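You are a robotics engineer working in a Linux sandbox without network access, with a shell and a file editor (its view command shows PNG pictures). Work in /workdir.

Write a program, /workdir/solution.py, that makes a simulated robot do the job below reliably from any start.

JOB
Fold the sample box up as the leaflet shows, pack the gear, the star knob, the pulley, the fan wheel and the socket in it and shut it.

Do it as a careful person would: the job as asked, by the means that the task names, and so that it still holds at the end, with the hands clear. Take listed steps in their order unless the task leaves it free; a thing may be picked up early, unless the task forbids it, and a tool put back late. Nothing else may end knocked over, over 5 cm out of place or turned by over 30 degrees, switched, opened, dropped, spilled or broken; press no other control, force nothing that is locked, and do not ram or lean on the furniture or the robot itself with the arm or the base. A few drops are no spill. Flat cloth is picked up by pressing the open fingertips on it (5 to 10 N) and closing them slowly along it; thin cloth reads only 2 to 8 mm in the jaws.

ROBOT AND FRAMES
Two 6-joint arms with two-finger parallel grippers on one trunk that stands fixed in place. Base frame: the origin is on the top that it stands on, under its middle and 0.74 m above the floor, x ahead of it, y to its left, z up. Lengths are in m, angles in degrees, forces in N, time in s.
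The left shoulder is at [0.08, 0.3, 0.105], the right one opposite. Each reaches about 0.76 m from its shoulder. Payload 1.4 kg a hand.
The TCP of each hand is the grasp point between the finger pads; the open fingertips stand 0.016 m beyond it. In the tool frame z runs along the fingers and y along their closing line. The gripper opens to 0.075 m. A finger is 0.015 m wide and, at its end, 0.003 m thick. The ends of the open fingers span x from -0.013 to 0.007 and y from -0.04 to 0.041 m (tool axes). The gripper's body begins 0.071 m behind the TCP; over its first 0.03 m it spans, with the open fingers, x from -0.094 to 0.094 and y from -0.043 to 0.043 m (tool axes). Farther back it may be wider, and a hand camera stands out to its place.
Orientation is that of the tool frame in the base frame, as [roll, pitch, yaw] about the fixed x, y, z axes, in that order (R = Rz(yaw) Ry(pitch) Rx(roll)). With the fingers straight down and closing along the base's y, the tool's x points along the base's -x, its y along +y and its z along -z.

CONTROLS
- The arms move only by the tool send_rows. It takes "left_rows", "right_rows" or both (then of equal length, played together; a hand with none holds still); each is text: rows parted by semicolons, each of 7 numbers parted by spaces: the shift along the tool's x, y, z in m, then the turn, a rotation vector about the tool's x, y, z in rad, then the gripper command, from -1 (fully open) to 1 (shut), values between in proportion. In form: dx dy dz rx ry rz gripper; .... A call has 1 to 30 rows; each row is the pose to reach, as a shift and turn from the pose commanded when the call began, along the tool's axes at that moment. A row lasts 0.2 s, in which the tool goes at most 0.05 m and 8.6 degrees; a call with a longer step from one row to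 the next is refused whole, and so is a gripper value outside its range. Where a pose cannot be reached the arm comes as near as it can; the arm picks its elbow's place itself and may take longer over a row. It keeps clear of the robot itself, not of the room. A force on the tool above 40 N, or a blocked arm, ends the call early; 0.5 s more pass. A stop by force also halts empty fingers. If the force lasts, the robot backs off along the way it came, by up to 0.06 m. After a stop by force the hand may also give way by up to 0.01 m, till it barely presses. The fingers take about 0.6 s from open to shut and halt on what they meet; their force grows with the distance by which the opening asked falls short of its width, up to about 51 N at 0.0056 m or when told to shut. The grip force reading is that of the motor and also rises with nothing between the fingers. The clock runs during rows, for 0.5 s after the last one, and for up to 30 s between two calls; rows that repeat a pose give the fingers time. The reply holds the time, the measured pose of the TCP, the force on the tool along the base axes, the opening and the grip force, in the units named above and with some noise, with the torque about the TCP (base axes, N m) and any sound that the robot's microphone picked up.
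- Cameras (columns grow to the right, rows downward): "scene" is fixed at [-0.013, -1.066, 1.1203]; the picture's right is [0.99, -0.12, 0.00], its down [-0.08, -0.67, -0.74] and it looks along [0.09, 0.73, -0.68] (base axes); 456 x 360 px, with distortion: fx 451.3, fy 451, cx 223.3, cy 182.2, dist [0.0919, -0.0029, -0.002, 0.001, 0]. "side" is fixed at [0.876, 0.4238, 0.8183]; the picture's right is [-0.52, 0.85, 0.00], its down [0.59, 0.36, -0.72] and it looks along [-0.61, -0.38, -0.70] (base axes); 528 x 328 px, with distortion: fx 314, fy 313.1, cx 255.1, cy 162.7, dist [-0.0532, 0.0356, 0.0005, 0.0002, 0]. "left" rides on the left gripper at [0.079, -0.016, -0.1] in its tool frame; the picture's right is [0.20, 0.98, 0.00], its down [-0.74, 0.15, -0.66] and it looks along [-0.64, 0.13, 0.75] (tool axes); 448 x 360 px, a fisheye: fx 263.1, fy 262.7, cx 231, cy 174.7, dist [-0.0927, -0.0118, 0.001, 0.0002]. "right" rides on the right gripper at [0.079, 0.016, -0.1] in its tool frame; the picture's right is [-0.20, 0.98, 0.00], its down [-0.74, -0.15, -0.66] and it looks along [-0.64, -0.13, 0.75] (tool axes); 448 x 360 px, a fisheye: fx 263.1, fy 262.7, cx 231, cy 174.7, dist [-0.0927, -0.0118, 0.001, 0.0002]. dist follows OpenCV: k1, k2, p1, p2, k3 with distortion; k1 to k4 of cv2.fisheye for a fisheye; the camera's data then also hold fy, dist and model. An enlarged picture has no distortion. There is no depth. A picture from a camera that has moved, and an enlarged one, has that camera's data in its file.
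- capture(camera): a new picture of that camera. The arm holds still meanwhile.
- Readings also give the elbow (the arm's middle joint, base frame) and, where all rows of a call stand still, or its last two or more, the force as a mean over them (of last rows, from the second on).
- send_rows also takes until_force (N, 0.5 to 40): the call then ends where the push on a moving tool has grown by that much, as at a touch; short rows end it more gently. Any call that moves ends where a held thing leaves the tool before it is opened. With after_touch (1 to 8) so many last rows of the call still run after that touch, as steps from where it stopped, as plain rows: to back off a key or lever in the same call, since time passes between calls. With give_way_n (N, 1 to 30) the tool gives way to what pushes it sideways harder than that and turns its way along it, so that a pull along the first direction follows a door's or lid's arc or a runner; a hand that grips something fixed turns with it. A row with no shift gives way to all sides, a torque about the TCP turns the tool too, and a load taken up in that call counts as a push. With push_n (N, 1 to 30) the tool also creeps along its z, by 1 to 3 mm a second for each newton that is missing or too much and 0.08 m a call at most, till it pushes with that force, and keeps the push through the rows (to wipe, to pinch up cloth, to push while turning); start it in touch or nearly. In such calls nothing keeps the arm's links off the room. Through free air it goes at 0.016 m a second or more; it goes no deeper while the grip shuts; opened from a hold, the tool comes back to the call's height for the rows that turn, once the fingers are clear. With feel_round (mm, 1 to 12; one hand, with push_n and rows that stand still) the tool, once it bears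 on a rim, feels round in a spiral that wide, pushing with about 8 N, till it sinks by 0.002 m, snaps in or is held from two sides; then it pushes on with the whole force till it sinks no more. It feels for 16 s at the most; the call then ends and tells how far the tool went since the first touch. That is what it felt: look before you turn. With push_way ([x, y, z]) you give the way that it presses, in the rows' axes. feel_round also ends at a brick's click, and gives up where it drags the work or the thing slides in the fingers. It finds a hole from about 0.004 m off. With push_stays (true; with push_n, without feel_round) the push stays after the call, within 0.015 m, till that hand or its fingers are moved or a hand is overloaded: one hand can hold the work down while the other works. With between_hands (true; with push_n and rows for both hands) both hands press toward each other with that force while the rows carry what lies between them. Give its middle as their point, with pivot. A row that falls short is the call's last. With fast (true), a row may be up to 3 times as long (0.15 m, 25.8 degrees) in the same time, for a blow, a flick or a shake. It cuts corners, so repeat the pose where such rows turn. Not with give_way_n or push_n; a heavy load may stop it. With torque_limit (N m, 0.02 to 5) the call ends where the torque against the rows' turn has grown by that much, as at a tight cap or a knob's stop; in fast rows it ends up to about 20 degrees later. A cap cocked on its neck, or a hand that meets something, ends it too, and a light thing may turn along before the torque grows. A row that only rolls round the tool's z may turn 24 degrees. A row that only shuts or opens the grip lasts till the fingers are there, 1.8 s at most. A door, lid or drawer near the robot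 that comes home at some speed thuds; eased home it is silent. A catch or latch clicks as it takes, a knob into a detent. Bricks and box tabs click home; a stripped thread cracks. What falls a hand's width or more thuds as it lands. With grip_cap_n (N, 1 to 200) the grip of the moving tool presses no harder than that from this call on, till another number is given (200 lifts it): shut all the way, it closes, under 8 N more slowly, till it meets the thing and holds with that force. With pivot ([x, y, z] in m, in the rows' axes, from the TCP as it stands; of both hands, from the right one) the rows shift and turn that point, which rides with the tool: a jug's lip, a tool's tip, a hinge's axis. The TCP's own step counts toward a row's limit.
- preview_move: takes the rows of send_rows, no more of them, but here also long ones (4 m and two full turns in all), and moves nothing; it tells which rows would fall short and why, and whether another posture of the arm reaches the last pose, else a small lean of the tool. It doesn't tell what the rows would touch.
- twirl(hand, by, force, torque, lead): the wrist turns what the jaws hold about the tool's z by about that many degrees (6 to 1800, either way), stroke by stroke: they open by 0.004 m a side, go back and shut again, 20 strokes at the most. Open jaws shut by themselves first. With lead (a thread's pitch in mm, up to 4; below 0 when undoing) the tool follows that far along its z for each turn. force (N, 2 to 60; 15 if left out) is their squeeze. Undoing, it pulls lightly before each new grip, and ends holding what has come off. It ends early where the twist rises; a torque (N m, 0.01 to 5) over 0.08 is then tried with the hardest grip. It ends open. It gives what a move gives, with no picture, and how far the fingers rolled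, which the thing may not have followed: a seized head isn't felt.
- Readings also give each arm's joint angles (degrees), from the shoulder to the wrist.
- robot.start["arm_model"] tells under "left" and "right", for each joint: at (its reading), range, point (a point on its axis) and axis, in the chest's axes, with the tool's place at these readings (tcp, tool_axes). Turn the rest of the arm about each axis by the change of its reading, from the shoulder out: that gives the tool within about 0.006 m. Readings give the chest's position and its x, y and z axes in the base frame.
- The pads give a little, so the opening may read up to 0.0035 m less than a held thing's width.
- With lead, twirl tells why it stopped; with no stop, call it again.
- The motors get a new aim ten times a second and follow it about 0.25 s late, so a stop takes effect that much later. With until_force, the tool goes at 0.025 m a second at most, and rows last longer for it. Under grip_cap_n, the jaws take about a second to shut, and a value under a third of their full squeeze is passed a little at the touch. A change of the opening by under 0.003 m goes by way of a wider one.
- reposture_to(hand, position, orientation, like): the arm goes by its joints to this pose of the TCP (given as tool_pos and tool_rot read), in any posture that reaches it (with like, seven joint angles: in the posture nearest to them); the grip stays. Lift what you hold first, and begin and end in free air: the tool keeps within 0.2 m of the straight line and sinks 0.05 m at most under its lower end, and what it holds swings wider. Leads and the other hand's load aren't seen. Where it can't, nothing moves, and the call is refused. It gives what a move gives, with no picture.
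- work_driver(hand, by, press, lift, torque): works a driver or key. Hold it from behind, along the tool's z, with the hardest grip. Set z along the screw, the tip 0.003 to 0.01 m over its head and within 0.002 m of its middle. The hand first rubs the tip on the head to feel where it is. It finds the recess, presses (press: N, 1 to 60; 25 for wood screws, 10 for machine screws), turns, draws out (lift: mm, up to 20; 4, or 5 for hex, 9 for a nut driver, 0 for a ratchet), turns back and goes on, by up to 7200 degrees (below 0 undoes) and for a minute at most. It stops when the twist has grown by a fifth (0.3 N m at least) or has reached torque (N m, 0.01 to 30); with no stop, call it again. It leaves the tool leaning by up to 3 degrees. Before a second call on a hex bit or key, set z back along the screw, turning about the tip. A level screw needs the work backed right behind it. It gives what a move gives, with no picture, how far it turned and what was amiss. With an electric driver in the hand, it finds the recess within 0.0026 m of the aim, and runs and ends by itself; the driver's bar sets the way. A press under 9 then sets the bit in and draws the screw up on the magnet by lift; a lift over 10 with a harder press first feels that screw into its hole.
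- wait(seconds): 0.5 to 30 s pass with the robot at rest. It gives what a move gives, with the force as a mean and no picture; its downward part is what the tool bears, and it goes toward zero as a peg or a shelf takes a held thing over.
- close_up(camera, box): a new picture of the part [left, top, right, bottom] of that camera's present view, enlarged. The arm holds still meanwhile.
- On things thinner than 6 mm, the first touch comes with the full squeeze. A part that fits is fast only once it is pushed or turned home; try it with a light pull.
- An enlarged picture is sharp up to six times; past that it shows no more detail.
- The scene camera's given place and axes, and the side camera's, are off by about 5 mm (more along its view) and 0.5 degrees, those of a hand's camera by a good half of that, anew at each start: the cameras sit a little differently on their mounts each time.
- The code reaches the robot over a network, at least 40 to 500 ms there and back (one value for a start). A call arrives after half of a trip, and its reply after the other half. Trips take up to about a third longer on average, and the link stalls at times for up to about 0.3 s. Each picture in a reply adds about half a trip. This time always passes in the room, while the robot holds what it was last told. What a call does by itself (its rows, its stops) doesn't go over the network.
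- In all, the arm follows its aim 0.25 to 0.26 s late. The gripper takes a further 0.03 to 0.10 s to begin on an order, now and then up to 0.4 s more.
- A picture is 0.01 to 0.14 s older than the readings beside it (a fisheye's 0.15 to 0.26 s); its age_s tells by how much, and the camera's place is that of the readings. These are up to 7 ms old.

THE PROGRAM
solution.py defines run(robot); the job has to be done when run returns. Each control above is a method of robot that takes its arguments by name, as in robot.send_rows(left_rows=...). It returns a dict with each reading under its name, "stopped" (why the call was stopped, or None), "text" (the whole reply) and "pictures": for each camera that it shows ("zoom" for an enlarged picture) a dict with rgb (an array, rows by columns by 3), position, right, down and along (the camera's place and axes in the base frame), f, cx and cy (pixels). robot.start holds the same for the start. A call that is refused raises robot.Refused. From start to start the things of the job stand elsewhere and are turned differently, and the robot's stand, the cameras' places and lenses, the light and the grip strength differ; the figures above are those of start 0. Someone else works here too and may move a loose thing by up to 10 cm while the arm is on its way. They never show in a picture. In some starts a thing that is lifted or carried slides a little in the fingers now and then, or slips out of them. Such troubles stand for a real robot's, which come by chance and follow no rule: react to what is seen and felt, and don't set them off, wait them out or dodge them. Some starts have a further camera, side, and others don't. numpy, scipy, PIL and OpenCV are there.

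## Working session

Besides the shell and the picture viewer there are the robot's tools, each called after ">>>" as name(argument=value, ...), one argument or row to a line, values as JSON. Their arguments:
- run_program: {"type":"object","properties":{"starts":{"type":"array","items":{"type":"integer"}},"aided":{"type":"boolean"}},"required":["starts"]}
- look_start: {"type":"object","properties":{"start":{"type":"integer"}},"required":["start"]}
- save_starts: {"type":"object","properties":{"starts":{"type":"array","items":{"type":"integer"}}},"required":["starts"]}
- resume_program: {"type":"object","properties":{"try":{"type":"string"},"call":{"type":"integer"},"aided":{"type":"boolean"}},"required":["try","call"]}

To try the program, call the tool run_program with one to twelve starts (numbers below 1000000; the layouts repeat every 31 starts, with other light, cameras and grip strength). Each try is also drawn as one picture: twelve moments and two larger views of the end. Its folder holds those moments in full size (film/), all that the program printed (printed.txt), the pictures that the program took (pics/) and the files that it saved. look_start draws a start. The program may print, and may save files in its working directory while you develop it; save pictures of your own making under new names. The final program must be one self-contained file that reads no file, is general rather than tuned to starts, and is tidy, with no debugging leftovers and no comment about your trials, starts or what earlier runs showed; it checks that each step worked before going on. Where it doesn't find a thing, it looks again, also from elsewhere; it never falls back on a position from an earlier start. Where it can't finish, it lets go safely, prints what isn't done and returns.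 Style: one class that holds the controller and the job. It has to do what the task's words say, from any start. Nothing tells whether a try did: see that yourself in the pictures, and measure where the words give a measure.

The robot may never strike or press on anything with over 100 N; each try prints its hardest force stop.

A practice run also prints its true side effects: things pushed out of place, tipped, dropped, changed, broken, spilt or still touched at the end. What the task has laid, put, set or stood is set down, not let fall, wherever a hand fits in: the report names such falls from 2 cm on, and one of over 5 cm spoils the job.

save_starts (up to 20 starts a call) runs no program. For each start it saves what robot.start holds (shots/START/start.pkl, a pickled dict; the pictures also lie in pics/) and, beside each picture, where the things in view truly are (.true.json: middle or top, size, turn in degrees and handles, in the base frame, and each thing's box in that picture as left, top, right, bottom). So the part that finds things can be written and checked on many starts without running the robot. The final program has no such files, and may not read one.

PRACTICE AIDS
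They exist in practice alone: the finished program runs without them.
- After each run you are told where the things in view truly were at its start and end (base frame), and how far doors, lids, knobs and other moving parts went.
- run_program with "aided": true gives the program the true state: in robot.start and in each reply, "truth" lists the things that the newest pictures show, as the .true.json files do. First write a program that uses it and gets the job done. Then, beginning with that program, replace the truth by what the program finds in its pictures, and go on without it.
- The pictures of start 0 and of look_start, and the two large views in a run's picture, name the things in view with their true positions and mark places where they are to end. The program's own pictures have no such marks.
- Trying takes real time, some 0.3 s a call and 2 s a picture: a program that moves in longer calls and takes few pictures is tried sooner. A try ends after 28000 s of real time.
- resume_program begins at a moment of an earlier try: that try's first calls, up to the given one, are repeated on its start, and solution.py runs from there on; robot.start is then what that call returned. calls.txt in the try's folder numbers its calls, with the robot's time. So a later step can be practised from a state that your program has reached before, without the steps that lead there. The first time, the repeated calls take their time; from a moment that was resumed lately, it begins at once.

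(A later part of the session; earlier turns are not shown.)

>>> run_program(
  starts=[0,13,7,29,21,23,26,2,5,12,18,28],
  aided=true,
)

```text
start 0: the program ran to its end; ended at 908 s after 632 calls; force stops 0; side effects: none; picture: runs/059_start0/film.png
truly, at the start (base frame, m): sample box middle [0.187, -0.006, 0.002], turned 45.0 degrees; gear middle [0.409, 0.382, 0.017], turned -132.0 degrees; sample box inside top [0.186, -0.004, 0.003], turned 45.0 degrees; star knob middle [0.355, 0.323, 0.017], turned -132.0 degrees; pulley middle [0.466, 0.33, 0.017], turned -132.0 degrees; fan wheel middle [0.413, 0.27, 0.017], turned -132.0 degrees; socket middle [0.524, 0.278, 0.017], turned -132.0 degrees; sample board middle [0.435, 0.304, 0.004], turned -132.0 degrees; sample box inner wall middle [0.293, -0.113, 0.002], turned to 0.0 degrees (shut 90.0, open 0.0); sample box wall top middle [0.275, -0.095, 0.002], turned to -0.0 degrees (shut 90.0, open 0.0); sample box right back ear middle [0.196, 0.141, 0.002], turned to 0.0 degrees (shut 90.0, open 0.0); sample box right side middle [0.265, 0.071, 0.002], turned to 0.0 degrees (shut 90.0, open 0.0); sample box left front ear middle [0.181, -0.155, 0.002], turned to -0.0 degrees (shut 90.0, open 0.0); sample box front wall middle [0.257, -0.076, 0.002], turned to -0.0 degrees (shut 90.0, open 0.0); sample box right lid wing middle [0.12, 0.204, 0.002], turned to 0.0 degrees (shut 90.0, open 0.0); sample box right front ear middle [0.336, -0.002, 0.002], turned to -0.0 degrees (shut 90.0, open 0.0)
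truly, at the end (base frame, m): sample box middle [0.313, -0.018, 0.002], turned 0.0 degrees; gear middle [0.269, 0.015, 0.012], turned -135.0 degrees; sample box inside top [0.313, -0.016, 0.003], turned 0.0 degrees; star knob middle [0.36, 0.015, 0.012], turned -138.0 degrees; pulley middle [0.266, -0.047, 0.012], turned -135.0 degrees; fan wheel middle [0.359, -0.049, 0.012], turned -135.0 degrees; socket middle [0.309, -0.014, 0.012], turned -135.0 degrees; sample board middle [0.435, 0.304, 0.004], turned -132.0 degrees; sample box back wall middle [0.313, 0.06, 0.024], turned to 87.3 degrees (shut 90.0, open 0.0); sample box right back ear middle [0.374, 0.055, 0.024], turned to 89.4 degrees (shut 90.0, open 0.0); sample box left back ear middle [0.252, 0.056, 0.024], turned to 89.4 degrees (shut 90.0, open 0.0); sample box lid middle [0.313, -0.011, 0.045], turned to 93.7 degrees (shut 90.0, open 0.0); sample box right lid wing middle [0.394, -0.014, 0.028], turned to 93.3 degrees (shut 90.0, open 0.0); sample box left lid wing middle [0.232, -0.013, 0.028], turned to 92.3 degrees (shut 90.0, open 0.0); sample box right side middle [0.399, -0.018, 0.024], turned to 90.5 degrees (shut 90.0, open 0.0); sample box left side middle [0.226, -0.018, 0.024], turned to 89.4 degrees (shut 90.0, open 0.0)
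truly, parts that move: sample box inner wall turns from 90 (shut) to 0 (open) degrees: 0 at the start, 0 to 108.1 on the way, 87.8 at the end; sample box wall top turns from 90 (shut) to 0 (open) degrees: -0 at the start, -0 to 101.3 on the way, 91.3 at the end; sample box right back ear turns from 90 (shut) to 0 (open) degrees: 0 at the start, -21.9 to 149.1 on the way, 89.4 at the end; sample box right side turns from 90 (shut) to 0 (open) degrees: 0 at the start, 0 to 143.9 on the way, 90.5 at the end; sample box left front ear turns from 90 (shut) to 0 (open) degrees: -0 at the start, -14.2 to 145 on the way, 89.6 at the end; sample box front wall turns from 90 (shut) to 0 (open) degrees: -0 at the start, -0.1 to 91.4 on the way, 89.4 at the end; sample box right lid wing turns from 90 (shut) to 0 (open) degrees: 0 at the start, 0 to 162.4 on the way, 93.3 at the end; sample box right front ear turns from 90 (shut) to 0 (open) degrees: -0 at the start, -21.9 to 145.8 on the way, 89.6 at the end
DONE after shut the lid

start 13: the program ran to its end; ended at 1023 s after 650 calls; force stops 0; side effects: none; picture: runs/059_start13/film.png
truly, at the start (base frame, m): sample box middle [0.231, 0.062, 0.002], turned 43.0 degrees; gear middle [0.478, 0.371, 0.017], turned -117.0 degrees; sample box inside top [0.23, 0.064, 0.003], turned 43.0 degrees; star knob middle [0.442, 0.299, 0.017], turned -117.0 degrees; pulley middle [0.548, 0.335, 0.017], turned -117.0 degrees; fan wheel middle [0.511, 0.264, 0.017], turned -117.0 degrees; socket middle [0.617, 0.299, 0.017], turned -117.0 degrees; sample board middle [0.524, 0.302, 0.004], turned -117.0 degrees; sample box right back ear middle [0.243, 0.209, 0.002], turned to 0.0 degrees (shut 90.0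, open 0.0); sample box right side middle [0.311, 0.137, 0.002], turned to 0.0 degrees (shut 90.0, open 0.0); sample box right lid wing middle [0.169, 0.273, 0.002], turned to 0.0 degrees (shut 90.0, open 0.0); sample box right front ear middle [0.381, 0.063, 0.002], turned to -0.0 degrees (shut 90.0, open 0.0); sample box inner wall middle [0.335, -0.047, 0.002], turned to 0.0 degrees (shut 90.0, open 0.0); sample box left front ear middle [0.222, -0.086, 0.002], turned to -0.0 degrees (shut 90.0, open 0.0); sample box wall top middle [0.317, -0.029, 0.002], turned to -0.0 degrees (shut 90.0, open 0.0); sample box back wall middle [0.163, 0.135, 0.002], turned to -0.0 degrees (shut 90.0, open 0.0)
truly, at the end (base frame, m): sample box middle [0.31, -0.019, 0.002], turned 1.0 degrees; gear middle [0.261, 0.012, 0.012], turned -109.0 degrees; sample box inside top [0.31, -0.017, 0.003], turned 1.0 degrees; star knob middle [0.356, 0.014, 0.012], turned -117.0 degrees; pulley middle [0.265, -0.05, 0.012], turned -108.0 degrees; fan wheel middle [0.357, -0.05, 0.012], turned -120.0 degrees; socket middle [0.31, -0.016, 0.012], turned -76.0 degrees; sample board middle [0.524, 0.302, 0.004], turned -117.0 degrees; sample box back wall middle [0.309, 0.059, 0.024], turned to 87.3 degrees (shut 90.0, open 0.0); sample box right back ear middle [0.37, 0.055, 0.024], turned to 89.3 degrees (shut 90.0, open 0.0); sample box left back ear middle [0.248, 0.054, 0.024], turned to 89.4 degrees (shut 90.0, open 0.0); sample box lid middle [0.31, -0.012, 0.045], turned to 93.6 degrees (shut 90.0, open 0.0); sample box right lid wing middle [0.39, -0.014, 0.028], turned to 94.2 degrees (shut 90.0, open 0.0); sample box right side middle [0.396, -0.018, 0.024], turned to 89.4 degrees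 (shut 90.0, open 0.0); sample box left lid wing middle [0.228, -0.015, 0.028], turned to 91.9 degrees (shut 90.0, open 0.0); sample box left side middle [0.223, -0.02, 0.024], turned to 89.6 degrees (shut 90.0, open 0.0)
truly, parts that move: sample box right back ear turns from 90 (shut) to 0 (open) degrees: 0 at the start, -18.3 to 151.2 on the way, 89.3 at the end; sample box right side turns from 90 (shut) to 0 (open) degrees: 0 at the start, 0 to 142.6 on the way, 89.4 at the end; sample box right lid wing turns from 90 (shut) to 0 (open) degrees: 0 at the start, -0.2 to 165.9 on the way, 94.2 at the end; sample box right front ear turns from 90 (shut) to 0 (open) degrees: -0 at the start, -18.3 to 141.6 on the way, 89.6 at the end; sample box inner wall turns from 90 (shut) to 0 (open) degrees: 0 at the start, 0 to 108.2 on the way, 88.3 at the end; sample box left front ear turns from 90 (shut) to 0 (open) degrees: -0 at the start, -22.1 to 136.4 on the way, 89.6 at the end; sample box wall top turns from 90 (shut) to 0 (open) degrees: -0 at the start, -0 to 100.8 on the way, 90.8 at the end; sample box back wall turns from 90 (shut) to 0 (open) degrees: -0 at the start, -0.2 to 90.6 on the way, 87.3 at the end
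DONE after shut the lid

start 7: the program ran to its end; ended at 1063 s after 634 calls; force stops 1, the hardest at 40 N; side effects: none; picture: runs/059_start7/film.png
truly, at the start (base frame, m): sample box middle [0.188, 0.028, 0.002], turned 40.0 degrees; gear middle [0.453, 0.29, 0.017], turned -140.0 degrees; sample box inside top [0.187, 0.029, 0.003], turned 40.0 degrees; star knob middle [0.391, 0.239, 0.017], turned -140.0 degrees; pulley middle [0.503, 0.23, 0.017], turned -140.0 degrees; fan wheel middle [0.441, 0.179, 0.017], turned -140.0 degrees; socket middle [0.553, 0.17, 0.017], turned -140.0 degrees; sample board middle [0.468, 0.209, 0.004], turned -140.0 degrees; sample box right back ear middle [0.207, 0.173, 0.002], turned to 0.0 degrees (shut 90.0, open 0.0); sample box right side middle [0.271, 0.098, 0.002], turned to 0.0 degrees (shut 90.0, open 0.0); sample box inner wall middle [0.285, -0.087, 0.002], turned to 0.0 degrees (shut 90.0, open 0.0); sample box right lid wing middle [0.137, 0.242, 0.002], turned to 0.0 degrees (shut 90.0, open 0.0); sample box wall top middle [0.269, -0.068, 0.002], turned to -0.0 degrees (shut 90.0, open 0.0); sample box right front ear middle [0.337, 0.02, 0.002], turned to -0.0 degrees (shut 90.0, open 0.0); sample box left front ear middle [0.17, -0.12, 0.002], turned to -0.0 degrees (shut 90.0, open 0.0); sample box front wall middle [0.252, -0.048, 0.002], turned to -0.0 degrees (shut 90.0, open 0.0)
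truly, at the end (base frame, m): sample box middle [0.308, -0.02, 0.002], turned 0.0 degrees; gear middle [0.263, 0.012, 0.012], turned 145.0 degrees; sample box inside top [0.308, -0.019, 0.003], turned 0.0 degrees; star knob middle [0.354, 0.011, 0.012], turned -171.0 degrees; pulley middle [0.261, -0.051, 0.012], turned 175.0 degrees; fan wheel middle [0.356, -0.051, 0.012], turned -171.0 degrees; socket middle [0.307, -0.019, 0.012], turned 180.0 degrees; sample board middle [0.468, 0.209, 0.004], turned -140.0 degrees; sample box back wall middle [0.307, 0.057, 0.024], turned to 87.3 degrees (shut 90.0, open 0.0); sample box right back ear middle [0.368, 0.053, 0.024], turned to 89.4 degrees (shut 90.0, open 0.0); sample box left back ear middle [0.246, 0.053, 0.024], turned to 89.4 degrees (shut 90.0, open 0.0); sample box lid middle [0.308, -0.013, 0.045], turned to 93.8 degrees (shut 90.0, open 0.0); sample box right lid wing middle [0.388, -0.016, 0.028], turned to 94.0 degrees (shut 90.0, open 0.0); sample box right side middle [0.394, -0.02, 0.024], turned to 90.2 degrees (shut 90.0, open 0.0); sample box left lid wing middle [0.226, -0.016, 0.028], turned to 91.6 degrees (shut 90.0, open 0.0); sample box left side middle [0.221, -0.021, 0.024], turned to 89.4 degrees (shut 90.0, open 0.0)
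truly, parts that move: sample box right back ear turns from 90 (shut) to 0 (open) degrees: 0 at the start, -14.5 to 156 on the way, 89.4 at the end; sample box right side turns from 90 (shut) to 0 (open) degrees: 0 at the start, 0 to 141.4 on the way, 90.2 at the end; sample box inner wall turns from 90 (shut) to 0 (open) degrees: 0 at the start, 0 to 110.1 on the way, 88.8 at the end; sample box right lid wing turns from 90 (shut) to 0 (open) degrees: 0 at the start, 0 to 161.7 on the way, 94 at the end; sample box wall top turns from 90 (shut) to 0 (open) degrees: -0 at the start, -0 to 102.1 on the way, 90.3 at the end; sample box right front ear turns from 90 (shut) to 0 (open) degrees: -0 at the start, -14.5 to 144.6 on the way, 89.6 at the end; sample box left front ear turns from 90 (shut) to 0 (open) degrees: -0 at the start, -18.8 to 138.9 on the way, 89.6 at the end; sample box front wall turns from 90 (shut) to 0 (open) degrees: -0 at the start, -0.1 to 91.9 on the way, 89.3 at the end
DONE after shut the lid

start 29: the program ran to its end; ended at 1068 s after 685 calls; force stops 0; side effects: none; picture: runs/059_start29/film.png
truly, at the start (base frame, m): sample box middle [0.189, -0.005, 0.002], turned 51.0 degrees; gear middle [0.451, 0.28, 0.017], turned -147.0 degrees; sample box inside top [0.188, -0.004, 0.003], turned 51.0 degrees; star knob middle [0.384, 0.237, 0.017], turned -147.0 degrees; pulley middle [0.494, 0.215, 0.017], turned -147.0 degrees; fan wheel middle [0.426, 0.171, 0.017], turned -147.0 degrees; socket middle [0.536, 0.149, 0.017], turned -147.0 degrees; sample board middle [0.457, 0.198, 0.004], turned -147.0 degrees; sample box inner wall middle [0.306, -0.1, 0.002], turned to 0.0 degrees (shut 90.0, open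 0.0); sample box wall top middle [0.286, -0.084, 0.002], turned to -0.0 degrees (shut 90.0, open 0.0); sample box left front ear middle [0.2, -0.154, 0.002], turned to -0.0 degrees (shut 90.0, open 0.0); sample box right side middle [0.258, 0.079, 0.002], turned to 0.0 degrees (shut 90.0, open 0.0); sample box right back ear middle [0.181, 0.141, 0.002], turned to 0.0 degrees (shut 90.0, open 0.0); sample box front wall middle [0.266, -0.068, 0.002], turned to -0.0 degrees (shut 90.0, open 0.0); sample box right front ear middle [0.337, 0.015, 0.002], turned to -0.0 degrees (shut 90.0, open 0.0); sample box right lid wing middle [0.099, 0.195, 0.002], turned to 0.0 degrees (shut 90.0, open 0.0)
truly, at the end (base frame, m): sample box middle [0.312, -0.018, 0.002], turned 0.0 degrees; gear middle [0.264, 0.017, 0.012], turned -179.0 degrees; sample box inside top [0.312, -0.016, 0.003], turned 0.0 degrees; star knob middle [0.358, 0.017, 0.012], turned 164.0 degrees; pulley middle [0.265, -0.048, 0.012], turned 173.0 degrees; fan wheel middle [0.358, -0.047, 0.012], turned 162.0 degrees; socket middle [0.313, -0.015, 0.012], turned 165.0 degrees; sample board middle [0.457, 0.198, 0.004], turned -147.0 degrees; sample box back wall middle [0.312, 0.06, 0.024], turned to 87.2 degrees (shut 90.0, open 0.0); sample box right back ear middle [0.373, 0.056, 0.024], turned to 89.4 degrees (shut 90.0, open 0.0); sample box left back ear middle [0.251, 0.055, 0.024], turned to 89.3 degrees (shut 90.0, open 0.0); sample box lid middle [0.312, -0.011, 0.046], turned to 93.2 degrees (shut 90.0, open 0.0); sample box right lid wing middle [0.392, -0.013, 0.029], turned to 97.0 degrees (shut 90.0, open 0.0); sample box left lid wing middle [0.231, -0.014, 0.029], turned to 92.3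 degrees (shut 90.0, open 0.0); sample box right side middle [0.399, -0.018, 0.024], turned to 89.6 degrees (shut 90.0, open 0.0); sample box left side middle [0.225, -0.018, 0.024], turned to 89.2 degrees (shut 90.0, open 0.0)
truly, parts that move: sample box inner wall turns from 90 (shut) to 0 (open) degrees: 0 at the start, 0 to 106.9 on the way, 89.3 at the end; sample box wall top turns from 90 (shut) to 0 (open) degrees: -0 at the start, -0 to 100.8 on the way, 89.8 at the end; sample box left front ear turns from 90 (shut) to 0 (open) degrees: -0 at the start, -14.3 to 143 on the way, 89.6 at the end; sample box right side turns from 90 (shut) to 0 (open) degrees: 0 at the start, 0 to 141.1 on the way, 89.6 at the end; sample box right back ear turns from 90 (shut) to 0 (open) degrees: 0 at the start, -13.9 to 155.1 on the way, 89.4 at the end; sample box front wall turns from 90 (shut) to 0 (open) degrees: -0 at the start, -0.1 to 92 on the way, 89.3 at the end; sample box right front ear turns from 90 (shut) to 0 (open) degrees: -0 at the start, -13.9 to 145.9 on the way, 89.6 at the end; sample box right lid wing turns from 90 (shut) to 0 (open) degrees: 0 at the start, 0 to 172 on the way, 97 at the end
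DONE after shut the lid

start 21: the program ran to its end; ended at 920 s after 640 calls; force stops 0; side effects: none; picture: runs/059_start21/film.png
truly, at the start (base frame, m): sample box middle [0.252, 0.058, 0.002], turned 45.0 degrees; gear middle [0.509, 0.184, 0.017], turned 45.0 degrees; sample box inside top [0.25, 0.06, 0.003], turned 45.0 degrees; star knob middle [0.566, 0.24, 0.017], turned 45.0 degrees; pulley middle [0.454, 0.239, 0.017], turned 45.0 degrees; fan wheel middle [0.51, 0.296, 0.017], turned 45.0 degrees; socket middle [0.399, 0.294, 0.017], turned 45.0 degrees; sample board middle [0.486, 0.263, 0.004], turned 45.0 degrees; sample box right back ear middle [0.258, 0.205, 0.002], turned to 0.0 degrees (shut 90.0, open 0.0); sample box right side middle [0.328, 0.136, 0.002], turned to 0.0 degrees (shut 90.0, open 0.0); sample box right lid wing middle [0.182, 0.267, 0.002], turned to 0.0 degrees (shut 90.0, open 0.0); sample box right front ear middle [0.401, 0.064, 0.002], turned to -0.0 degrees (shut 90.0, open 0.0); sample box inner wall middle [0.359, -0.048, 0.002], turned to 0.0 degrees (shut 90.0, open 0.0); sample box left front ear middle [0.247, -0.091, 0.002], turned to -0.0 degrees (shut 90.0, open 0.0); sample box wall top middle [0.341, -0.03, 0.002], turned to -0.0 degrees (shut 90.0, open 0.0); sample box back wall middle [0.181, 0.128, 0.002], turned to -0.0 degrees (shut 90.0, open 0.0)
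truly, at the end (base frame, m): sample box middle [0.308, -0.059, 0.002], turned -1.0 degrees; gear middle [0.262, -0.024, 0.012], turned 102.0 degrees; sample box inside top [0.308, -0.058, 0.003], turned -1.0 degrees; star knob middle [0.356, -0.026, 0.012], turned 53.0 degrees; pulley middle [0.26, -0.091, 0.012], turned 12.0 degrees; fan wheel middle [0.356, -0.089, 0.012], turned 36.0 degrees; socket middle [0.301, -0.1, 0.02], turned -20.0 degrees; sample board middle [0.486, 0.263, 0.004], turned 45.0 degrees; sample box back wall middle [0.309, 0.018, 0.024], turned to 87.2 degrees (shut 90.0, open 0.0); sample box right back ear middle [0.37, 0.013, 0.024], turned to 89.4 degrees (shut 90.0, open 0.0); sample box left back ear middle [0.248, 0.015, 0.024], turned to 89.3 degrees (shut 90.0, open 0.0); sample box left front ear middle [0.248, -0.132, 0.024], turned to 89.6 degrees (shut 90.0, open 0.0); sample box wall top middle [0.307, -0.133, 0.047], turned to 90.4 degrees (shut 90.0, open 0.0); sample box front wall middle [0.307, -0.136, 0.024], turned to 89.3 degrees (shut 90.0, open 0.0); sample box inner wall middle [0.307, -0.129, 0.024], turned to 88.7 degrees (shut 90.0, open 0.0); sample box lid flap middle [0.307, -0.124, 0.027], turned to 86.1 degrees (shut 90.0, open 0.0)
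truly, parts that move: sample box right back ear turns from 90 (shut) to 0 (open) degrees: 0 at the start, -20.5 to 153.7 on the way, 89.4 at the end; sample box right side turns from 90 (shut) to 0 (open) degrees: 0 at the start, 0 to 143.3 on the way, 89.6 at the end; sample box right lid wing turns from 90 (shut) to 0 (open) degrees: 0 at the start, 0 to 167.9 on the way, 95.4 at the end; sample box right front ear turns from 90 (shut) to 0 (open) degrees: -0 at the start, -20.5 to 147.8 on the way, 89.6 at the end; sample box inner wall turns from 90 (shut) to 0 (open) degrees: 0 at the start, 0 to 108.5 on the way, 88.7 at the end; sample box left front ear turns from 90 (shut) to 0 (open) degrees: -0 at the start, -26.9 to 141.9 on the way, 89.6 at the end; sample box wall top turns from 90 (shut) to 0 (open) degrees: -0 at the start, -0 to 101.4 on the way, 90.4 at the end; sample box back wall turns from 90 (shut) to 0 (open) degrees: -0 at the start, -0.4 to 90.6 on the way, 87.2 at the end
DONE after shut the lid

start 23: the program ran to its end; ended at 1491 s after 816 calls; force stops 0; side effects: none; picture: runs/059_start23/film.png
truly, at the start (base frame, m): sample box middle [0.194, 0.099, 0.002], turned 73.0 degrees; gear middle [0.258, 0.496, 0.017], turned -179.0 degrees; sample box inside top [0.192, 0.1, 0.003], turned 73.0 degrees; star knob middle [0.178, 0.494, 0.017], turned -179.0 degrees; pulley middle [0.259, 0.418, 0.017], turned -179.0 degrees; fan wheel middle [0.179, 0.416, 0.017], turned -179.0 degrees; socket middle [0.261, 0.34, 0.017], turned -179.0 degrees; sample board middle [0.219, 0.423, 0.004], turned -179.0 degrees; sample box left front ear middle [0.259, -0.035, 0.002], turned to -0.0 degrees (shut 90.0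, open 0.0); sample box right back ear middle [0.132, 0.233, 0.002], turned to 0.0 degrees (shut 90.0, open 0.0); sample box right lid wing middle [0.036, 0.252, 0.002], turned to 0.0 degrees (shut 90.0, open 0.0); sample box right side middle [0.226, 0.204, 0.002], turned to 0.0 degrees (shut 90.0, open 0.0); sample box inner wall middle [0.338, 0.055, 0.002], turned to 0.0 degrees (shut 90.0, open 0.0); sample box wall top middle [0.314, 0.062, 0.002], turned to -0.0 degrees (shut 90.0, open 0.0); sample box left side middle [0.162, -0.005, 0.002], turned to 0.0 degrees (shut 90.0, open 0.0); sample box front wall middle [0.289, 0.07, 0.002], turned to -0.0 degrees (shut 90.0, open 0.0)
truly, at the end (base frame, m): sample box middle [0.279, -0.136, 0.002], turned 4.0 degrees; gear middle [0.225, -0.099, 0.012], turned -166.0 degrees; sample box inside top [0.279, -0.135, 0.003], turned 4.0 degrees; star knob middle [0.328, -0.089, 0.012], turned -165.0 degrees; pulley middle [0.236, -0.153, 0.012], turned -168.0 degrees; fan wheel middle [0.333, -0.151, 0.012], turned -131.0 degrees; socket middle [0.283, -0.119, 0.012], turned 140.0 degrees; sample board middle [0.219, 0.423, 0.004], turned -179.0 degrees; sample box wall top middle [0.285, -0.21, 0.047], turned to 88.9 degrees (shut 90.0, open 0.0); sample box front wall middle [0.285, -0.213, 0.024], turned to 89.3 degrees (shut 90.0, open 0.0); sample box inner wall middle [0.284, -0.206, 0.025], turned to 90.2 degrees (shut 90.0, open 0.0); sample box left side middle [0.193, -0.143, 0.024], turned to 89.7 degrees (shut 90.0, open 0.0); sample box lid middle [0.272, -0.04, 0.108], turned to 44.4 degrees (shut 90.0, open 0.0); sample box right lid wing middle [0.351, -0.051, 0.109], turned to 100.6 degrees (shut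 90.0, open 0.0); sample box lid flap middle [0.273, -0.063, 0.188], turned to 55.9 degrees (shut 90.0, open 0.0); sample box back wall middle [0.272, -0.046, 0.019], turned to 51.6 degrees (shut 90.0, open 0.0)
truly, parts that move: sample box left front ear turns from 90 (shut) to 0 (open) degrees: -0 at the start, -15.5 to 117.6 on the way, 89.6 at the end; sample box right back ear turns from 90 (shut) to 0 (open) degrees: 0 at the start, -24.8 to 149.8 on the way, 86.8 at the end; sample box right lid wing turns from 90 (shut) to 0 (open) degrees: 0 at the start, 0 to 172 on the way, 100.6 at the end; sample box right side turns from 90 (shut) to 0 (open) degrees: 0 at the start, 0 to 144.9 on the way, 89.2 at the end; sample box inner wall turns from 90 (shut) to 0 (open) degrees: 0 at the start, 0 to 110 on the way, 90.2 at the end; sample box wall top turns from 90 (shut) to 0 (open) degrees: -0 at the start, -0 to 105.3 on the way, 88.9 at the end; sample box left side turns from 90 (shut) to 0 (open) degrees: 0 at the start, 0 to 141.7 on the way, 89.7 at the end; sample box front wall turns from 90 (shut) to 0 (open) degrees: -0 at the start, -0.1 to 91.6 on the way, 89.3 at the end
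TROUBLE could not shut the lid after pack the socket

start 26: the program ran to its end; ended at 983 s after 691 calls; force stops 0; side effects: none; picture: runs/059_start26/film.png
truly, at the start (base frame, m): sample box middle [0.257, 0.074, 0.002], turned 33.0 degrees; gear middle [0.438, 0.27, 0.017], turned 43.0 degrees; sample box inside top [0.256, 0.075, 0.003], turned 33.0 degrees; star knob middle [0.496, 0.324, 0.017], turned 43.0 degrees; pulley middle [0.385, 0.327, 0.017], turned 43.0 degrees; fan wheel middle [0.444, 0.381, 0.017], turned 43.0 degrees; socket middle [0.332, 0.385, 0.017], turned 43.0 degrees; sample board middle [0.418, 0.35, 0.004], turned 43.0 degrees; sample box right back ear middle [0.296, 0.215, 0.002], turned to 0.0 degrees (shut 90.0, open 0.0); sample box right lid wing middle [0.235, 0.292, 0.002], turned to 0.0 degrees (shut 90.0, open 0.0); sample box right side middle [0.349, 0.132, 0.002], turned to 0.0 degrees (shut 90.0, open 0.0); sample box back wall middle [0.204, 0.157, 0.002], turned to -0.0 degrees (shut 90.0, open 0.0); sample box right front ear middle [0.404, 0.046, 0.002], turned to -0.0 degrees (shut 90.0, open 0.0); sample box lid middle [0.153, 0.236, 0.002], turned to 0.0 degrees (shut 90.0, open 0.0); sample box inner wall middle [0.338, -0.053, 0.002], turned to 0.0 degrees (shut 90.0, open 0.0); sample box wall top middle [0.325, -0.032, 0.002], turned to -0.0 degrees (shut 90.0, open 0.0)
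truly, at the end (base frame, m): sample box middle [0.309, -0.019, 0.002], turned 0.0 degrees; gear middle [0.262, 0.016, 0.012], turned -66.0 degrees; star knob middle [0.357, 0.014, 0.012], turned 39.0 degrees; pulley middle [0.263, -0.045, 0.012], turned 44.0 degrees; fan wheel middle [0.355, -0.049, 0.012], turned 38.0 degrees; socket middle [0.308, -0.017, 0.012], turned 30.0 degrees; sample board middle [0.418, 0.35, 0.004], turned 43.0 degrees; sample box back wall middle [0.309, 0.059, 0.024], turned to 87.3 degrees (shut 90.0, open 0.0); sample box right back ear middle [0.371, 0.054, 0.024], turned to 89.3 degrees (shut 90.0, open 0.0); sample box left back ear middle [0.248, 0.055, 0.024], turned to 89.4 degrees (shut 90.0, open 0.0); sample box lid middle [0.309, -0.012, 0.045], turned to 93.7 degrees (shut 90.0, open 0.0); sample box right lid wing middle [0.39, -0.015, 0.028], turned to 92.0 degrees (shut 90.0, open 0.0); sample box left lid wing middle [0.228, -0.014, 0.028], turned to 92.3 degrees (shut 90.0, open 0.0); sample box right side middle [0.396, -0.019, 0.024], turned to 89.3 degrees (shut 90.0, open 0.0); sample box left side middle [0.222, -0.019, 0.024], turned to 89.7 degrees (shut 90.0, open 0.0)
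truly, parts that move: sample box right back ear turns from 90 (shut) to 0 (open) degrees: 0 at the start, -13.6 to 149.7 on the way, 89.3 at the end; sample box right lid wing turns from 90 (shut) to 0 (open) degrees: 0 at the start, 0 to 159.8 on the way, 92 at the end; sample box right side turns from 90 (shut) to 0 (open) degrees: 0 at the start, 0 to 140.9 on the way, 89.3 at the end; sample box back wall turns from 90 (shut) to 0 (open) degrees: -0 at the start, -0.2 to 90.6 on the way, 87.3 at the end; sample box right front ear turns from 90 (shut) to 0 (open) degrees: -0 at the start, -13.6 to 144.8 on the way, 89.6 at the end; sample box lid turns from 90 (shut) to 0 (open) degrees: 0 at the start, -0.7 to 93.7 on the way, 93.7 at the end; sample box inner wall turns from 90 (shut) to 0 (open) degrees: 0 at the start, 0 to 107.3 on the way, 87.7 at the end; sample box wall top turns from 90 (shut) to 0 (open) degrees: -0 at the start, -0 to 103.3 on the way, 91.4 at the end
DONE after shut the lid

start 2: the program ran to its end; ended at 1503 s after 1053 calls; force stops 0; side effects: none; picture: runs/059_start2/film.png
truly, at the start (base frame, m): sample box middle [0.229, 0.063, 0.002], turned 39.0 degrees; gear middle [0.513, 0.158, 0.017], turned 45.0 degrees; sample box inside top [0.227, 0.065, 0.003], turned 39.0 degrees; star knob middle [0.57, 0.215, 0.017], turned 45.0 degrees; pulley middle [0.458, 0.213, 0.017], turned 45.0 degrees; fan wheel middle [0.514, 0.27, 0.017], turned 45.0 degrees; socket middle [0.403, 0.268, 0.017], turned 45.0 degrees; sample board middle [0.49, 0.237, 0.004], turned 45.0 degrees; sample box right back ear middle [0.251, 0.209, 0.002], turned to 0.0 degrees (shut 90.0, open 0.0); sample box right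 side middle [0.313, 0.132, 0.002], turned to 0.0 degrees (shut 90.0, open 0.0); sample box right lid wing middle [0.182, 0.278, 0.002], turned to 0.0 degrees (shut 90.0, open 0.0); sample box right front ear middle [0.377, 0.053, 0.002], turned to -0.0 degrees (shut 90.0, open 0.0); sample box inner wall middle [0.323, -0.054, 0.002], turned to 0.0 degrees (shut 90.0, open 0.0); sample box back wall middle [0.166, 0.141, 0.002], turned to -0.0 degrees (shut 90.0, open 0.0); sample box wall top middle [0.307, -0.034, 0.002], turned to -0.0 degrees (shut 90.0, open 0.0); sample box left front ear middle [0.208, -0.084, 0.002], turned to -0.0 degrees (shut 90.0, open 0.0)
truly, at the end (base frame, m): sample box middle [0.302, -0.06, 0.002], turned -1.0 degrees; sample box inside top [0.302, -0.058, 0.003], turned -1.0 degrees; star knob middle [0.351, -0.015, 0.012], turned 81.0 degrees; pulley middle [0.259, -0.078, 0.012], turned 9.0 degrees; fan wheel middle [0.348, -0.088, 0.012], turned 17.0 degrees; socket middle [0.306, -0.057, 0.012], turned -16.0 degrees; sample board middle [0.49, 0.237, 0.004], turned 45.0 degrees; sample box lid middle [0.304, 0.03, 0.107], turned to 49.3 degrees (shut 90.0, open 0.0); sample box back wall middle [0.304, 0.031, 0.019], turned to 51.9 degrees (shut 90.0, open 0.0); sample box right lid wing middle [0.385, 0.011, 0.107], turned to 91.1 degrees (shut 90.0, open 0.0); sample box left lid wing middle [0.222, 0.015, 0.107], turned to 90.0 degrees (shut 90.0, open 0.0); sample box lid flap middle [0.303, -0.002, 0.178], turned to 75.7 degrees (shut 90.0, open 0.0); sample box right back ear middle [0.365, 0.013, 0.024], turned to 87.2 degrees (shut 90.0, open 0.0); sample box left back ear middle [0.243, 0.015, 0.024], turned to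 88.3 degrees (shut 90.0, open 0.0); sample box wall top middle [0.3, -0.133, 0.046], turned to 92.2 degrees (shut 90.0, open 0.0); sample box front wall middle [0.3, -0.137, 0.024], turned to 89.4 degrees (shut 90.0, open 0.0)
truly, parts that move: sample box right back ear turns from 90 (shut) to 0 (open) degrees: 0 at the start, -24.1 to 151.3 on the way, 87.2 at the end; sample box right side turns from 90 (shut) to 0 (open) degrees: 0 at the start, 0 to 144.7 on the way, 89.5 at the end; sample box right lid wing turns from 90 (shut) to 0 (open) degrees: 0 at the start, 0 to 162.9 on the way, 91.1 at the end; sample box right front ear turns from 90 (shut) to 0 (open) degrees: -0 at the start, -24.2 to 127.7 on the way, 89.6 at the end; sample box inner wall turns from 90 (shut) to 0 (open) degrees: 0 at the start, 0 to 109.9 on the way, 86.9 at the end; sample box back wall turns from 90 (shut) to 0 (open) degrees: -0 at the start, -0.3 to 90.6 on the way, 51.9 at the end; sample box wall top turns from 90 (shut) to 0 (open) degrees: -0 at the start, -0 to 100.8 on the way, 92.2 at the end; sample box left front ear turns from 90 (shut) to 0 (open) degrees: -0 at the start, -23.1 to 138.9 on the way, 89.6 at the end
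stopped after pack the socket

start 5: the program ran to its end; ended at 920 s after 653 calls; force stops 0; side effects: none; picture: runs/059_start5/film.png
truly, at the start (base frame, m): sample box middle [0.263, 0.068, 0.002], turned 36.0 degrees; gear middle [0.454, 0.228, 0.017], turned 24.0 degrees; sample box inside top [0.262, 0.07, 0.003], turned 36.0 degrees; star knob middle [0.527, 0.26, 0.017], turned 24.0 degrees; pulley middle [0.423, 0.299, 0.017], turned 24.0 degrees; fan wheel middle [0.496, 0.331, 0.017], turned 24.0 degrees; socket middle [0.391, 0.371, 0.017], turned 24.0 degrees; sample board middle [0.462, 0.31, 0.004], turned 24.0 degrees; sample box right back ear middle [0.295, 0.212, 0.002], turned to 0.0 degrees (shut 90.0, open 0.0); sample box right lid wing middle [0.23, 0.285, 0.002], turned to 0.0 degrees (shut 90.0, open 0.0); sample box right side middle [0.352, 0.132, 0.002], turned to 0.0 degrees (shut 90.0, open 0.0); sample box back wall middle [0.206, 0.149, 0.002], turned to -0.0 degrees (shut 90.0, open 0.0); sample box inner wall middle [0.351, -0.054, 0.002], turned to 0.0 degrees (shut 90.0, open 0.0); sample box right front ear middle [0.411, 0.049, 0.002], turned to -0.0 degrees (shut 90.0, open 0.0); sample box lid middle [0.151, 0.225, 0.002], turned to 0.0 degrees (shut 90.0, open 0.0); sample box wall top middle [0.336, -0.034, 0.002], turned to -0.0 degrees (shut 90.0, open 0.0)
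truly, at the end (base frame, m): sample box middle [0.309, -0.02, 0.002], turned 0.0 degrees; gear middle [0.262, 0.015, 0.012], turned -84.0 degrees; sample box inside top [0.309, -0.018, 0.003], turned 0.0 degrees; star knob middle [0.357, 0.012, 0.012], turned 11.0 degrees; pulley middle [0.261, -0.048, 0.012], turned 19.0 degrees; fan wheel middle [0.358, -0.05, 0.012], turned 23.0 degrees; socket middle [0.308, -0.019, 0.012], turned 54.0 degrees; sample board middle [0.462, 0.31, 0.004], turned 24.0 degrees; sample box back wall middle [0.309, 0.058, 0.024], turned to 87.3 degrees (shut 90.0, open 0.0); sample box right back ear middle [0.37, 0.054, 0.024], turned to 89.3 degrees (shut 90.0, open 0.0); sample box left back ear middle [0.248, 0.053, 0.024], turned to 89.4 degrees (shut 90.0, open 0.0); sample box lid middle [0.309, -0.013, 0.045], turned to 93.7 degrees (shut 90.0, open 0.0); sample box right lid wing middle [0.391, -0.015, 0.028], turned to 91.6 degrees (shut 90.0, open 0.0); sample box right side middle [0.396, -0.02, 0.024], turned to 89.3 degrees (shut 90.0, open 0.0); sample box left lid wing middle [0.228, -0.016, 0.028], turned to 91.6 degrees (shut 90.0, open 0.0); sample box left side middle [0.222, -0.02, 0.024], turned to 89.7 degrees (shut 90.0, open 0.0)
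truly, parts that move: sample box right back ear turns from 90 (shut) to 0 (open) degrees: 0 at the start, -22.2 to 153.1 on the way, 89.3 at the end; sample box right lid wing turns from 90 (shut) to 0 (open) degrees: 0 at the start, 0 to 159.8 on the way, 91.6 at the end; sample box right side turns from 90 (shut) to 0 (open) degrees: 0 at the start, 0 to 144 on the way, 89.3 at the end; sample box back wall turns from 90 (shut) to 0 (open) degrees: -0 at the start, -0.1 to 90.7 on the way, 87.3 at the end; sample box inner wall turns from 90 (shut) to 0 (open) degrees: 0 at the start, 0 to 110.1 on the way, 88.9 at the end; sample box right front ear turns from 90 (shut) to 0 (open) degrees: -0 at the start, -22.2 to 147.7 on the way, 89.6 at the end; sample box lid turns from 90 (shut) to 0 (open) degrees: 0 at the start, -0.6 to 93.7 on the way, 93.7 at the end; sample box wall top turns from 90 (shut) to 0 (open) degrees: -0 at the start, -0 to 102.8 on the way, 90.2 at the end
DONE after shut the lid

start 12: the program ran to its end; ended at 916 s after 638 calls; force stops 0; side effects: none; picture: runs/059_start12/film.png
truly, at the start (base frame, m): sample box middle [0.217, 0.013, 0.002], turned 49.0 degrees; gear middle [0.346, 0.405, 0.017], turned -136.0 degrees; sample box inside top [0.215, 0.014, 0.003], turned 49.0 degrees; star knob middle [0.289, 0.349, 0.017], turned -136.0 degrees; pulley middle [0.401, 0.35, 0.017], turned -136.0 degrees; fan wheel middle [0.344, 0.294, 0.017], turned -136.0 degrees; socket middle [0.456, 0.294, 0.017], turned -136.0 degrees; sample board middle [0.368, 0.326, 0.004], turned -136.0 degrees; sample box inner wall middle [0.331, -0.085, 0.002], turned to 0.0 degrees (shut 90.0, open 0.0); sample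 box right side middle [0.288, 0.096, 0.002], turned to 0.0 degrees (shut 90.0, open 0.0); sample box right back ear middle [0.213, 0.16, 0.002], turned to 0.0 degrees (shut 90.0, open 0.0); sample box left front ear middle [0.223, -0.136, 0.002], turned to -0.0 degrees (shut 90.0, open 0.0); sample box wall top middle [0.312, -0.068, 0.002], turned to -0.0 degrees (shut 90.0, open 0.0); sample box right front ear middle [0.365, 0.03, 0.002], turned to -0.0 degrees (shut 90.0, open 0.0); sample box front wall middle [0.292, -0.052, 0.002], turned to -0.0 degrees (shut 90.0, open 0.0); sample box right lid wing middle [0.132, 0.216, 0.002], turned to 0.0 degrees (shut 90.0, open 0.0)
truly, at the end (base frame, m): sample box middle [0.308, -0.02, 0.002], turned 0.0 degrees; gear middle [0.261, 0.011, 0.012], turned -140.0 degrees; sample box inside top [0.308, -0.019, 0.003], turned 0.0 degrees; star knob middle [0.355, 0.011, 0.012], turned -122.0 degrees; pulley middle [0.262, -0.05, 0.012], turned -144.0 degrees; fan wheel middle [0.355, -0.052, 0.012], turned -140.0 degrees; socket middle [0.314, -0.019, 0.012], turned 89.0 degrees; sample board middle [0.368, 0.326, 0.004], turned -136.0 degrees; sample box back wall middle [0.308, 0.057, 0.024], turned to 87.2 degrees (shut 90.0, open 0.0); sample box right back ear middle [0.369, 0.053, 0.024], turned to 89.4 degrees (shut 90.0, open 0.0); sample box left back ear middle [0.247, 0.054, 0.024], turned to 89.3 degrees (shut 90.0, open 0.0); sample box lid middle [0.308, -0.013, 0.046], turned to 93.1 degrees (shut 90.0, open 0.0); sample box right lid wing middle [0.389, -0.016, 0.029], turned to 92.1 degrees (shut 90.0, open 0.0); sample box left lid wing middle [0.226, -0.016, 0.029], turned to 90.0 degrees (shut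 90.0, open 0.0); sample box right side middle [0.395, -0.021, 0.024], turned to 89.7 degrees (shut 90.0, open 0.0); sample box left side middle [0.221, -0.02, 0.024], turned to 89.3 degrees (shut 90.0, open 0.0)
truly, parts that move: sample box inner wall turns from 90 (shut) to 0 (open) degrees: 0 at the start, 0 to 107.6 on the way, 89.1 at the end; sample box right side turns from 90 (shut) to 0 (open) degrees: 0 at the start, 0 to 140.9 on the way, 89.7 at the end; sample box right back ear turns from 90 (shut) to 0 (open) degrees: 0 at the start, -13.4 to 156.7 on the way, 89.4 at the end; sample box left front ear turns from 90 (shut) to 0 (open) degrees: -0 at the start, -11 to 137.6 on the way, 89.6 at the end; sample box wall top turns from 90 (shut) to 0 (open) degrees: -0 at the start, -0 to 99.4 on the way, 90 at the end; sample box right front ear turns from 90 (shut) to 0 (open) degrees: -0 at the start, -13.5 to 143.4 on the way, 89.6 at the end; sample box front wall turns from 90 (shut) to 0 (open) degrees: -0 at the start, -0 to 92.6 on the way, 89.3 at the end; sample box right lid wing turns from 90 (shut) to 0 (open) degrees: 0 at the start, 0 to 161.4 on the way, 92.1 at the end
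DONE after shut the lid

start 18: the program ran to its end; ended at 1113 s after 671 calls; force stops 0; side effects: none; picture: runs/059_start18/film.png
truly, at the start (base frame, m): sample box middle [0.227, 0.026, 0.002], turned 13.0 degrees; gear middle [0.428, 0.408, 0.017], turned -109.0 degrees; sample box inside top [0.227, 0.028, 0.003], turned 13.0 degrees; star knob middle [0.402, 0.332, 0.017], turned -109.0 degrees; pulley middle [0.502, 0.383, 0.017], turned -109.0 degrees; fan wheel middle [0.476, 0.307, 0.017], turned -109.0 degrees; socket middle [0.576, 0.357, 0.017], turned -109.0 degrees; sample board middle [0.483, 0.347, 0.004], turned -109.0 degrees; sample box right lid wing middle [0.28, 0.239, 0.002], turned to 0.0 degrees (shut 90.0, open 0.0); sample box right back ear middle [0.311, 0.147, 0.002], turned to 0.0 degrees (shut 90.0, open 0.0); sample box inner wall middle [0.262, -0.121, 0.002], turned to 0.0 degrees (shut 90.0, open 0.0); sample box lid middle [0.184, 0.214, 0.002], turned to 0.0 degrees (shut 90.0, open 0.0); sample box lid flap middle [0.163, 0.301, 0.002], turned to 0.0 degrees (shut 90.0, open 0.0); sample box wall top middle [0.256, -0.096, 0.002], turned to -0.0 degrees (shut 90.0, open 0.0); sample box right front ear middle [0.357, -0.049, 0.002], turned to -0.0 degrees (shut 90.0, open 0.0); sample box right side middle [0.334, 0.051, 0.002], turned to 0.0 degrees (shut 90.0, open 0.0)
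truly, at the end (base frame, m): sample box middle [0.311, -0.019, 0.002], turned 1.0 degrees; gear middle [0.266, 0.016, 0.012], turned -89.0 degrees; sample box inside top [0.311, -0.018, 0.003], turned 1.0 degrees; star knob middle [0.358, 0.018, 0.012], turned -113.0 degrees; pulley middle [0.267, -0.045, 0.012], turned -114.0 degrees; fan wheel middle [0.358, -0.045, 0.012], turned -110.0 degrees; socket middle [0.312, -0.013, 0.012], turned -84.0 degrees; sample board middle [0.484, 0.347, 0.004], turned -109.0 degrees; sample box back wall middle [0.31, 0.058, 0.024], turned to 87.4 degrees (shut 90.0, open 0.0); sample box right back ear middle [0.372, 0.055, 0.024], turned to 89.4 degrees (shut 90.0, open 0.0); sample box left back ear middle [0.249, 0.053, 0.024], turned to 89.4 degrees (shut 90.0, open 0.0); sample box lid middle [0.311, -0.012, 0.044], turned to 94.6 degrees (shut 90.0, open 0.0); sample box right lid wing middle [0.39, -0.014, 0.027], turned to 100.0 degrees (shut 90.0, open 0.0); sample box right side middle [0.398, -0.019, 0.024], turned to 89.5 degrees (shut 90.0, open 0.0); sample box left lid wing middle [0.23, -0.016, 0.027], turned to 94.3 degrees (shut 90.0, open 0.0); sample box left side middle [0.225, -0.02, 0.024], turned to 89.7 degrees (shut 90.0, open 0.0)
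truly, parts that move: sample box right lid wing turns from 90 (shut) to 0 (open) degrees: 0 at the start, 0 to 172 on the way, 100 at the end; sample box right back ear turns from 90 (shut) to 0 (open) degrees: 0 at the start, -19.7 to 158.8 on the way, 89.4 at the end; sample box inner wall turns from 90 (shut) to 0 (open) degrees: 0 at the start, 0 to 107.2 on the way, 88.3 at the end; sample box lid turns from 90 (shut) to 0 (open) degrees: 0 at the start, -0.6 to 94.6 on the way, 94.6 at the end; sample box lid flap turns from 90 (shut) to 0 (open) degrees: 0 at the start, 0 to 100.8 on the way, 85 at the end; sample box wall top turns from 90 (shut) to 0 (open) degrees: -0 at the start, -0 to 98.8 on the way, 90.8 at the end; sample box right front ear turns from 90 (shut) to 0 (open) degrees: -0 at the start, -19.8 to 147.4 on the way, 89.6 at the end; sample box right side turns from 90 (shut) to 0 (open) degrees: 0 at the start, 0 to 143.1 on the way, 89.5 at the end
DONE after shut the lid

start 28: the program ran to its end; ended at 1167 s after 908 calls; force stops 2, the hardest at 46 N; side effects: none; picture: runs/059_start28/film.png
truly, at the start (base frame, m): sample box middle [0.271, 0.062, 0.002], turned 48.0 degrees; gear middle [0.503, 0.206, 0.017], turned 36.0 degrees; sample box inside top [0.27, 0.063, 0.003], turned 48.0 degrees; star knob middle [0.568, 0.253, 0.017], turned 36.0 degrees; pulley middle [0.457, 0.269, 0.017], turned 36.0 degrees; fan wheel middle [0.522, 0.316, 0.017], turned 36.0 degrees; socket middle [0.411, 0.332, 0.017], turned 36.0 degrees; sample board middle [0.493, 0.288, 0.004], turned 36.0 degrees; sample box right back ear middle [0.271, 0.209, 0.002], turned to 0.0 degrees (shut 90.0, open 0.0);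 sample box right side middle [0.344, 0.143, 0.002], turned to 0.0 degrees (shut 90.0, open 0.0); sample box right lid wing middle [0.192, 0.267, 0.002], turned to 0.0 degrees (shut 90.0, open 0.0); sample box right front ear middle [0.42, 0.074, 0.002], turned to -0.0 degrees (shut 90.0, open 0.0); sample box left front ear middle [0.273, -0.087, 0.002], turned to -0.0 degrees (shut 90.0, open 0.0); sample box back wall middle [0.198, 0.128, 0.002], turned to -0.0 degrees (shut 90.0, open 0.0); sample box inner wall middle [0.383, -0.039, 0.002], turned to 0.0 degrees (shut 90.0, open 0.0); sample box wall top middle [0.364, -0.022, 0.002], turned to -0.0 degrees (shut 90.0, open 0.0)
truly, at the end (base frame, m): sample box middle [0.308, -0.044, 0.002], turned -11.0 degrees; star knob middle [0.363, -0.003, 0.012], turned 19.0 degrees; fan wheel middle [0.354, -0.068, 0.012], turned 26.0 degrees; socket middle [0.309, -0.038, 0.012], turned 20.0 degrees; sample board middle [0.493, 0.288, 0.004], turned 36.0 degrees; sample box left back ear middle [0.262, 0.04, 0.024], turned to 89.4 degrees (shut 90.0, open 0.0); sample box back wall middle [0.323, 0.032, 0.024], turned to 87.3 degrees (shut 90.0, open 0.0); sample box right back ear middle [0.382, 0.017, 0.024], turned to 89.4 degrees (shut 90.0, open 0.0); sample box lid middle [0.309, -0.037, 0.044], turned to 94.3 degrees (shut 90.0, open 0.0); sample box left lid wing middle [0.228, -0.023, 0.027], turned to 88.9 degrees (shut 90.0, open 0.0); sample box wall top middle [0.294, -0.116, 0.046], turned to 91.7 degrees (shut 90.0, open 0.0); sample box left side middle [0.223, -0.027, 0.024], turned to 89.5 degrees (shut 90.0, open 0.0); sample box front wall middle [0.293, -0.119, 0.024], turned to 89.4 degrees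 (shut 90.0, open 0.0); sample box inner wall middle [0.295, -0.112, 0.024], turned to 87.4 degrees (shut 90.0, open 0.0); sample box lid flap middle [0.295, -0.108, 0.024], turned to 85.2 degrees (shut 90.0, open 0.0); sample box right lid wing middle [0.389, -0.055, 0.027], turned to 90.2 degrees (shut 90.0, open 0.0)
truly, parts that move: sample box right back ear turns from 90 (shut) to 0 (open) degrees: 0 at the start, -14.1 to 153.3 on the way, 89.4 at the end; sample box right side turns from 90 (shut) to 0 (open) degrees: 0 at the start, 0 to 141.2 on the way, 89.5 at the end; sample box right lid wing turns from 90 (shut) to 0 (open) degrees: 0 at the start, 0 to 161.8 on the way, 90.2 at the end; sample box right front ear turns from 90 (shut) to 0 (open) degrees: -0 at the start, -14.1 to 144.3 on the way, 89.6 at the end; sample box left front ear turns from 90 (shut) to 0 (open) degrees: -0 at the start, -16.1 to 138.2 on the way, 89.6 at the end; sample box back wall turns from 90 (shut) to 0 (open) degrees: -0 at the start, -0.3 to 90.8 on the way, 87.3 at the end; sample box inner wall turns from 90 (shut) to 0 (open) degrees: 0 at the start, 0 to 110.2 on the way, 87.4 at the end; sample box wall top turns from 90 (shut) to 0 (open) degrees: -0 at the start, -0 to 100.6 on the way, 91.7 at the end
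DONE after shut the lid
```

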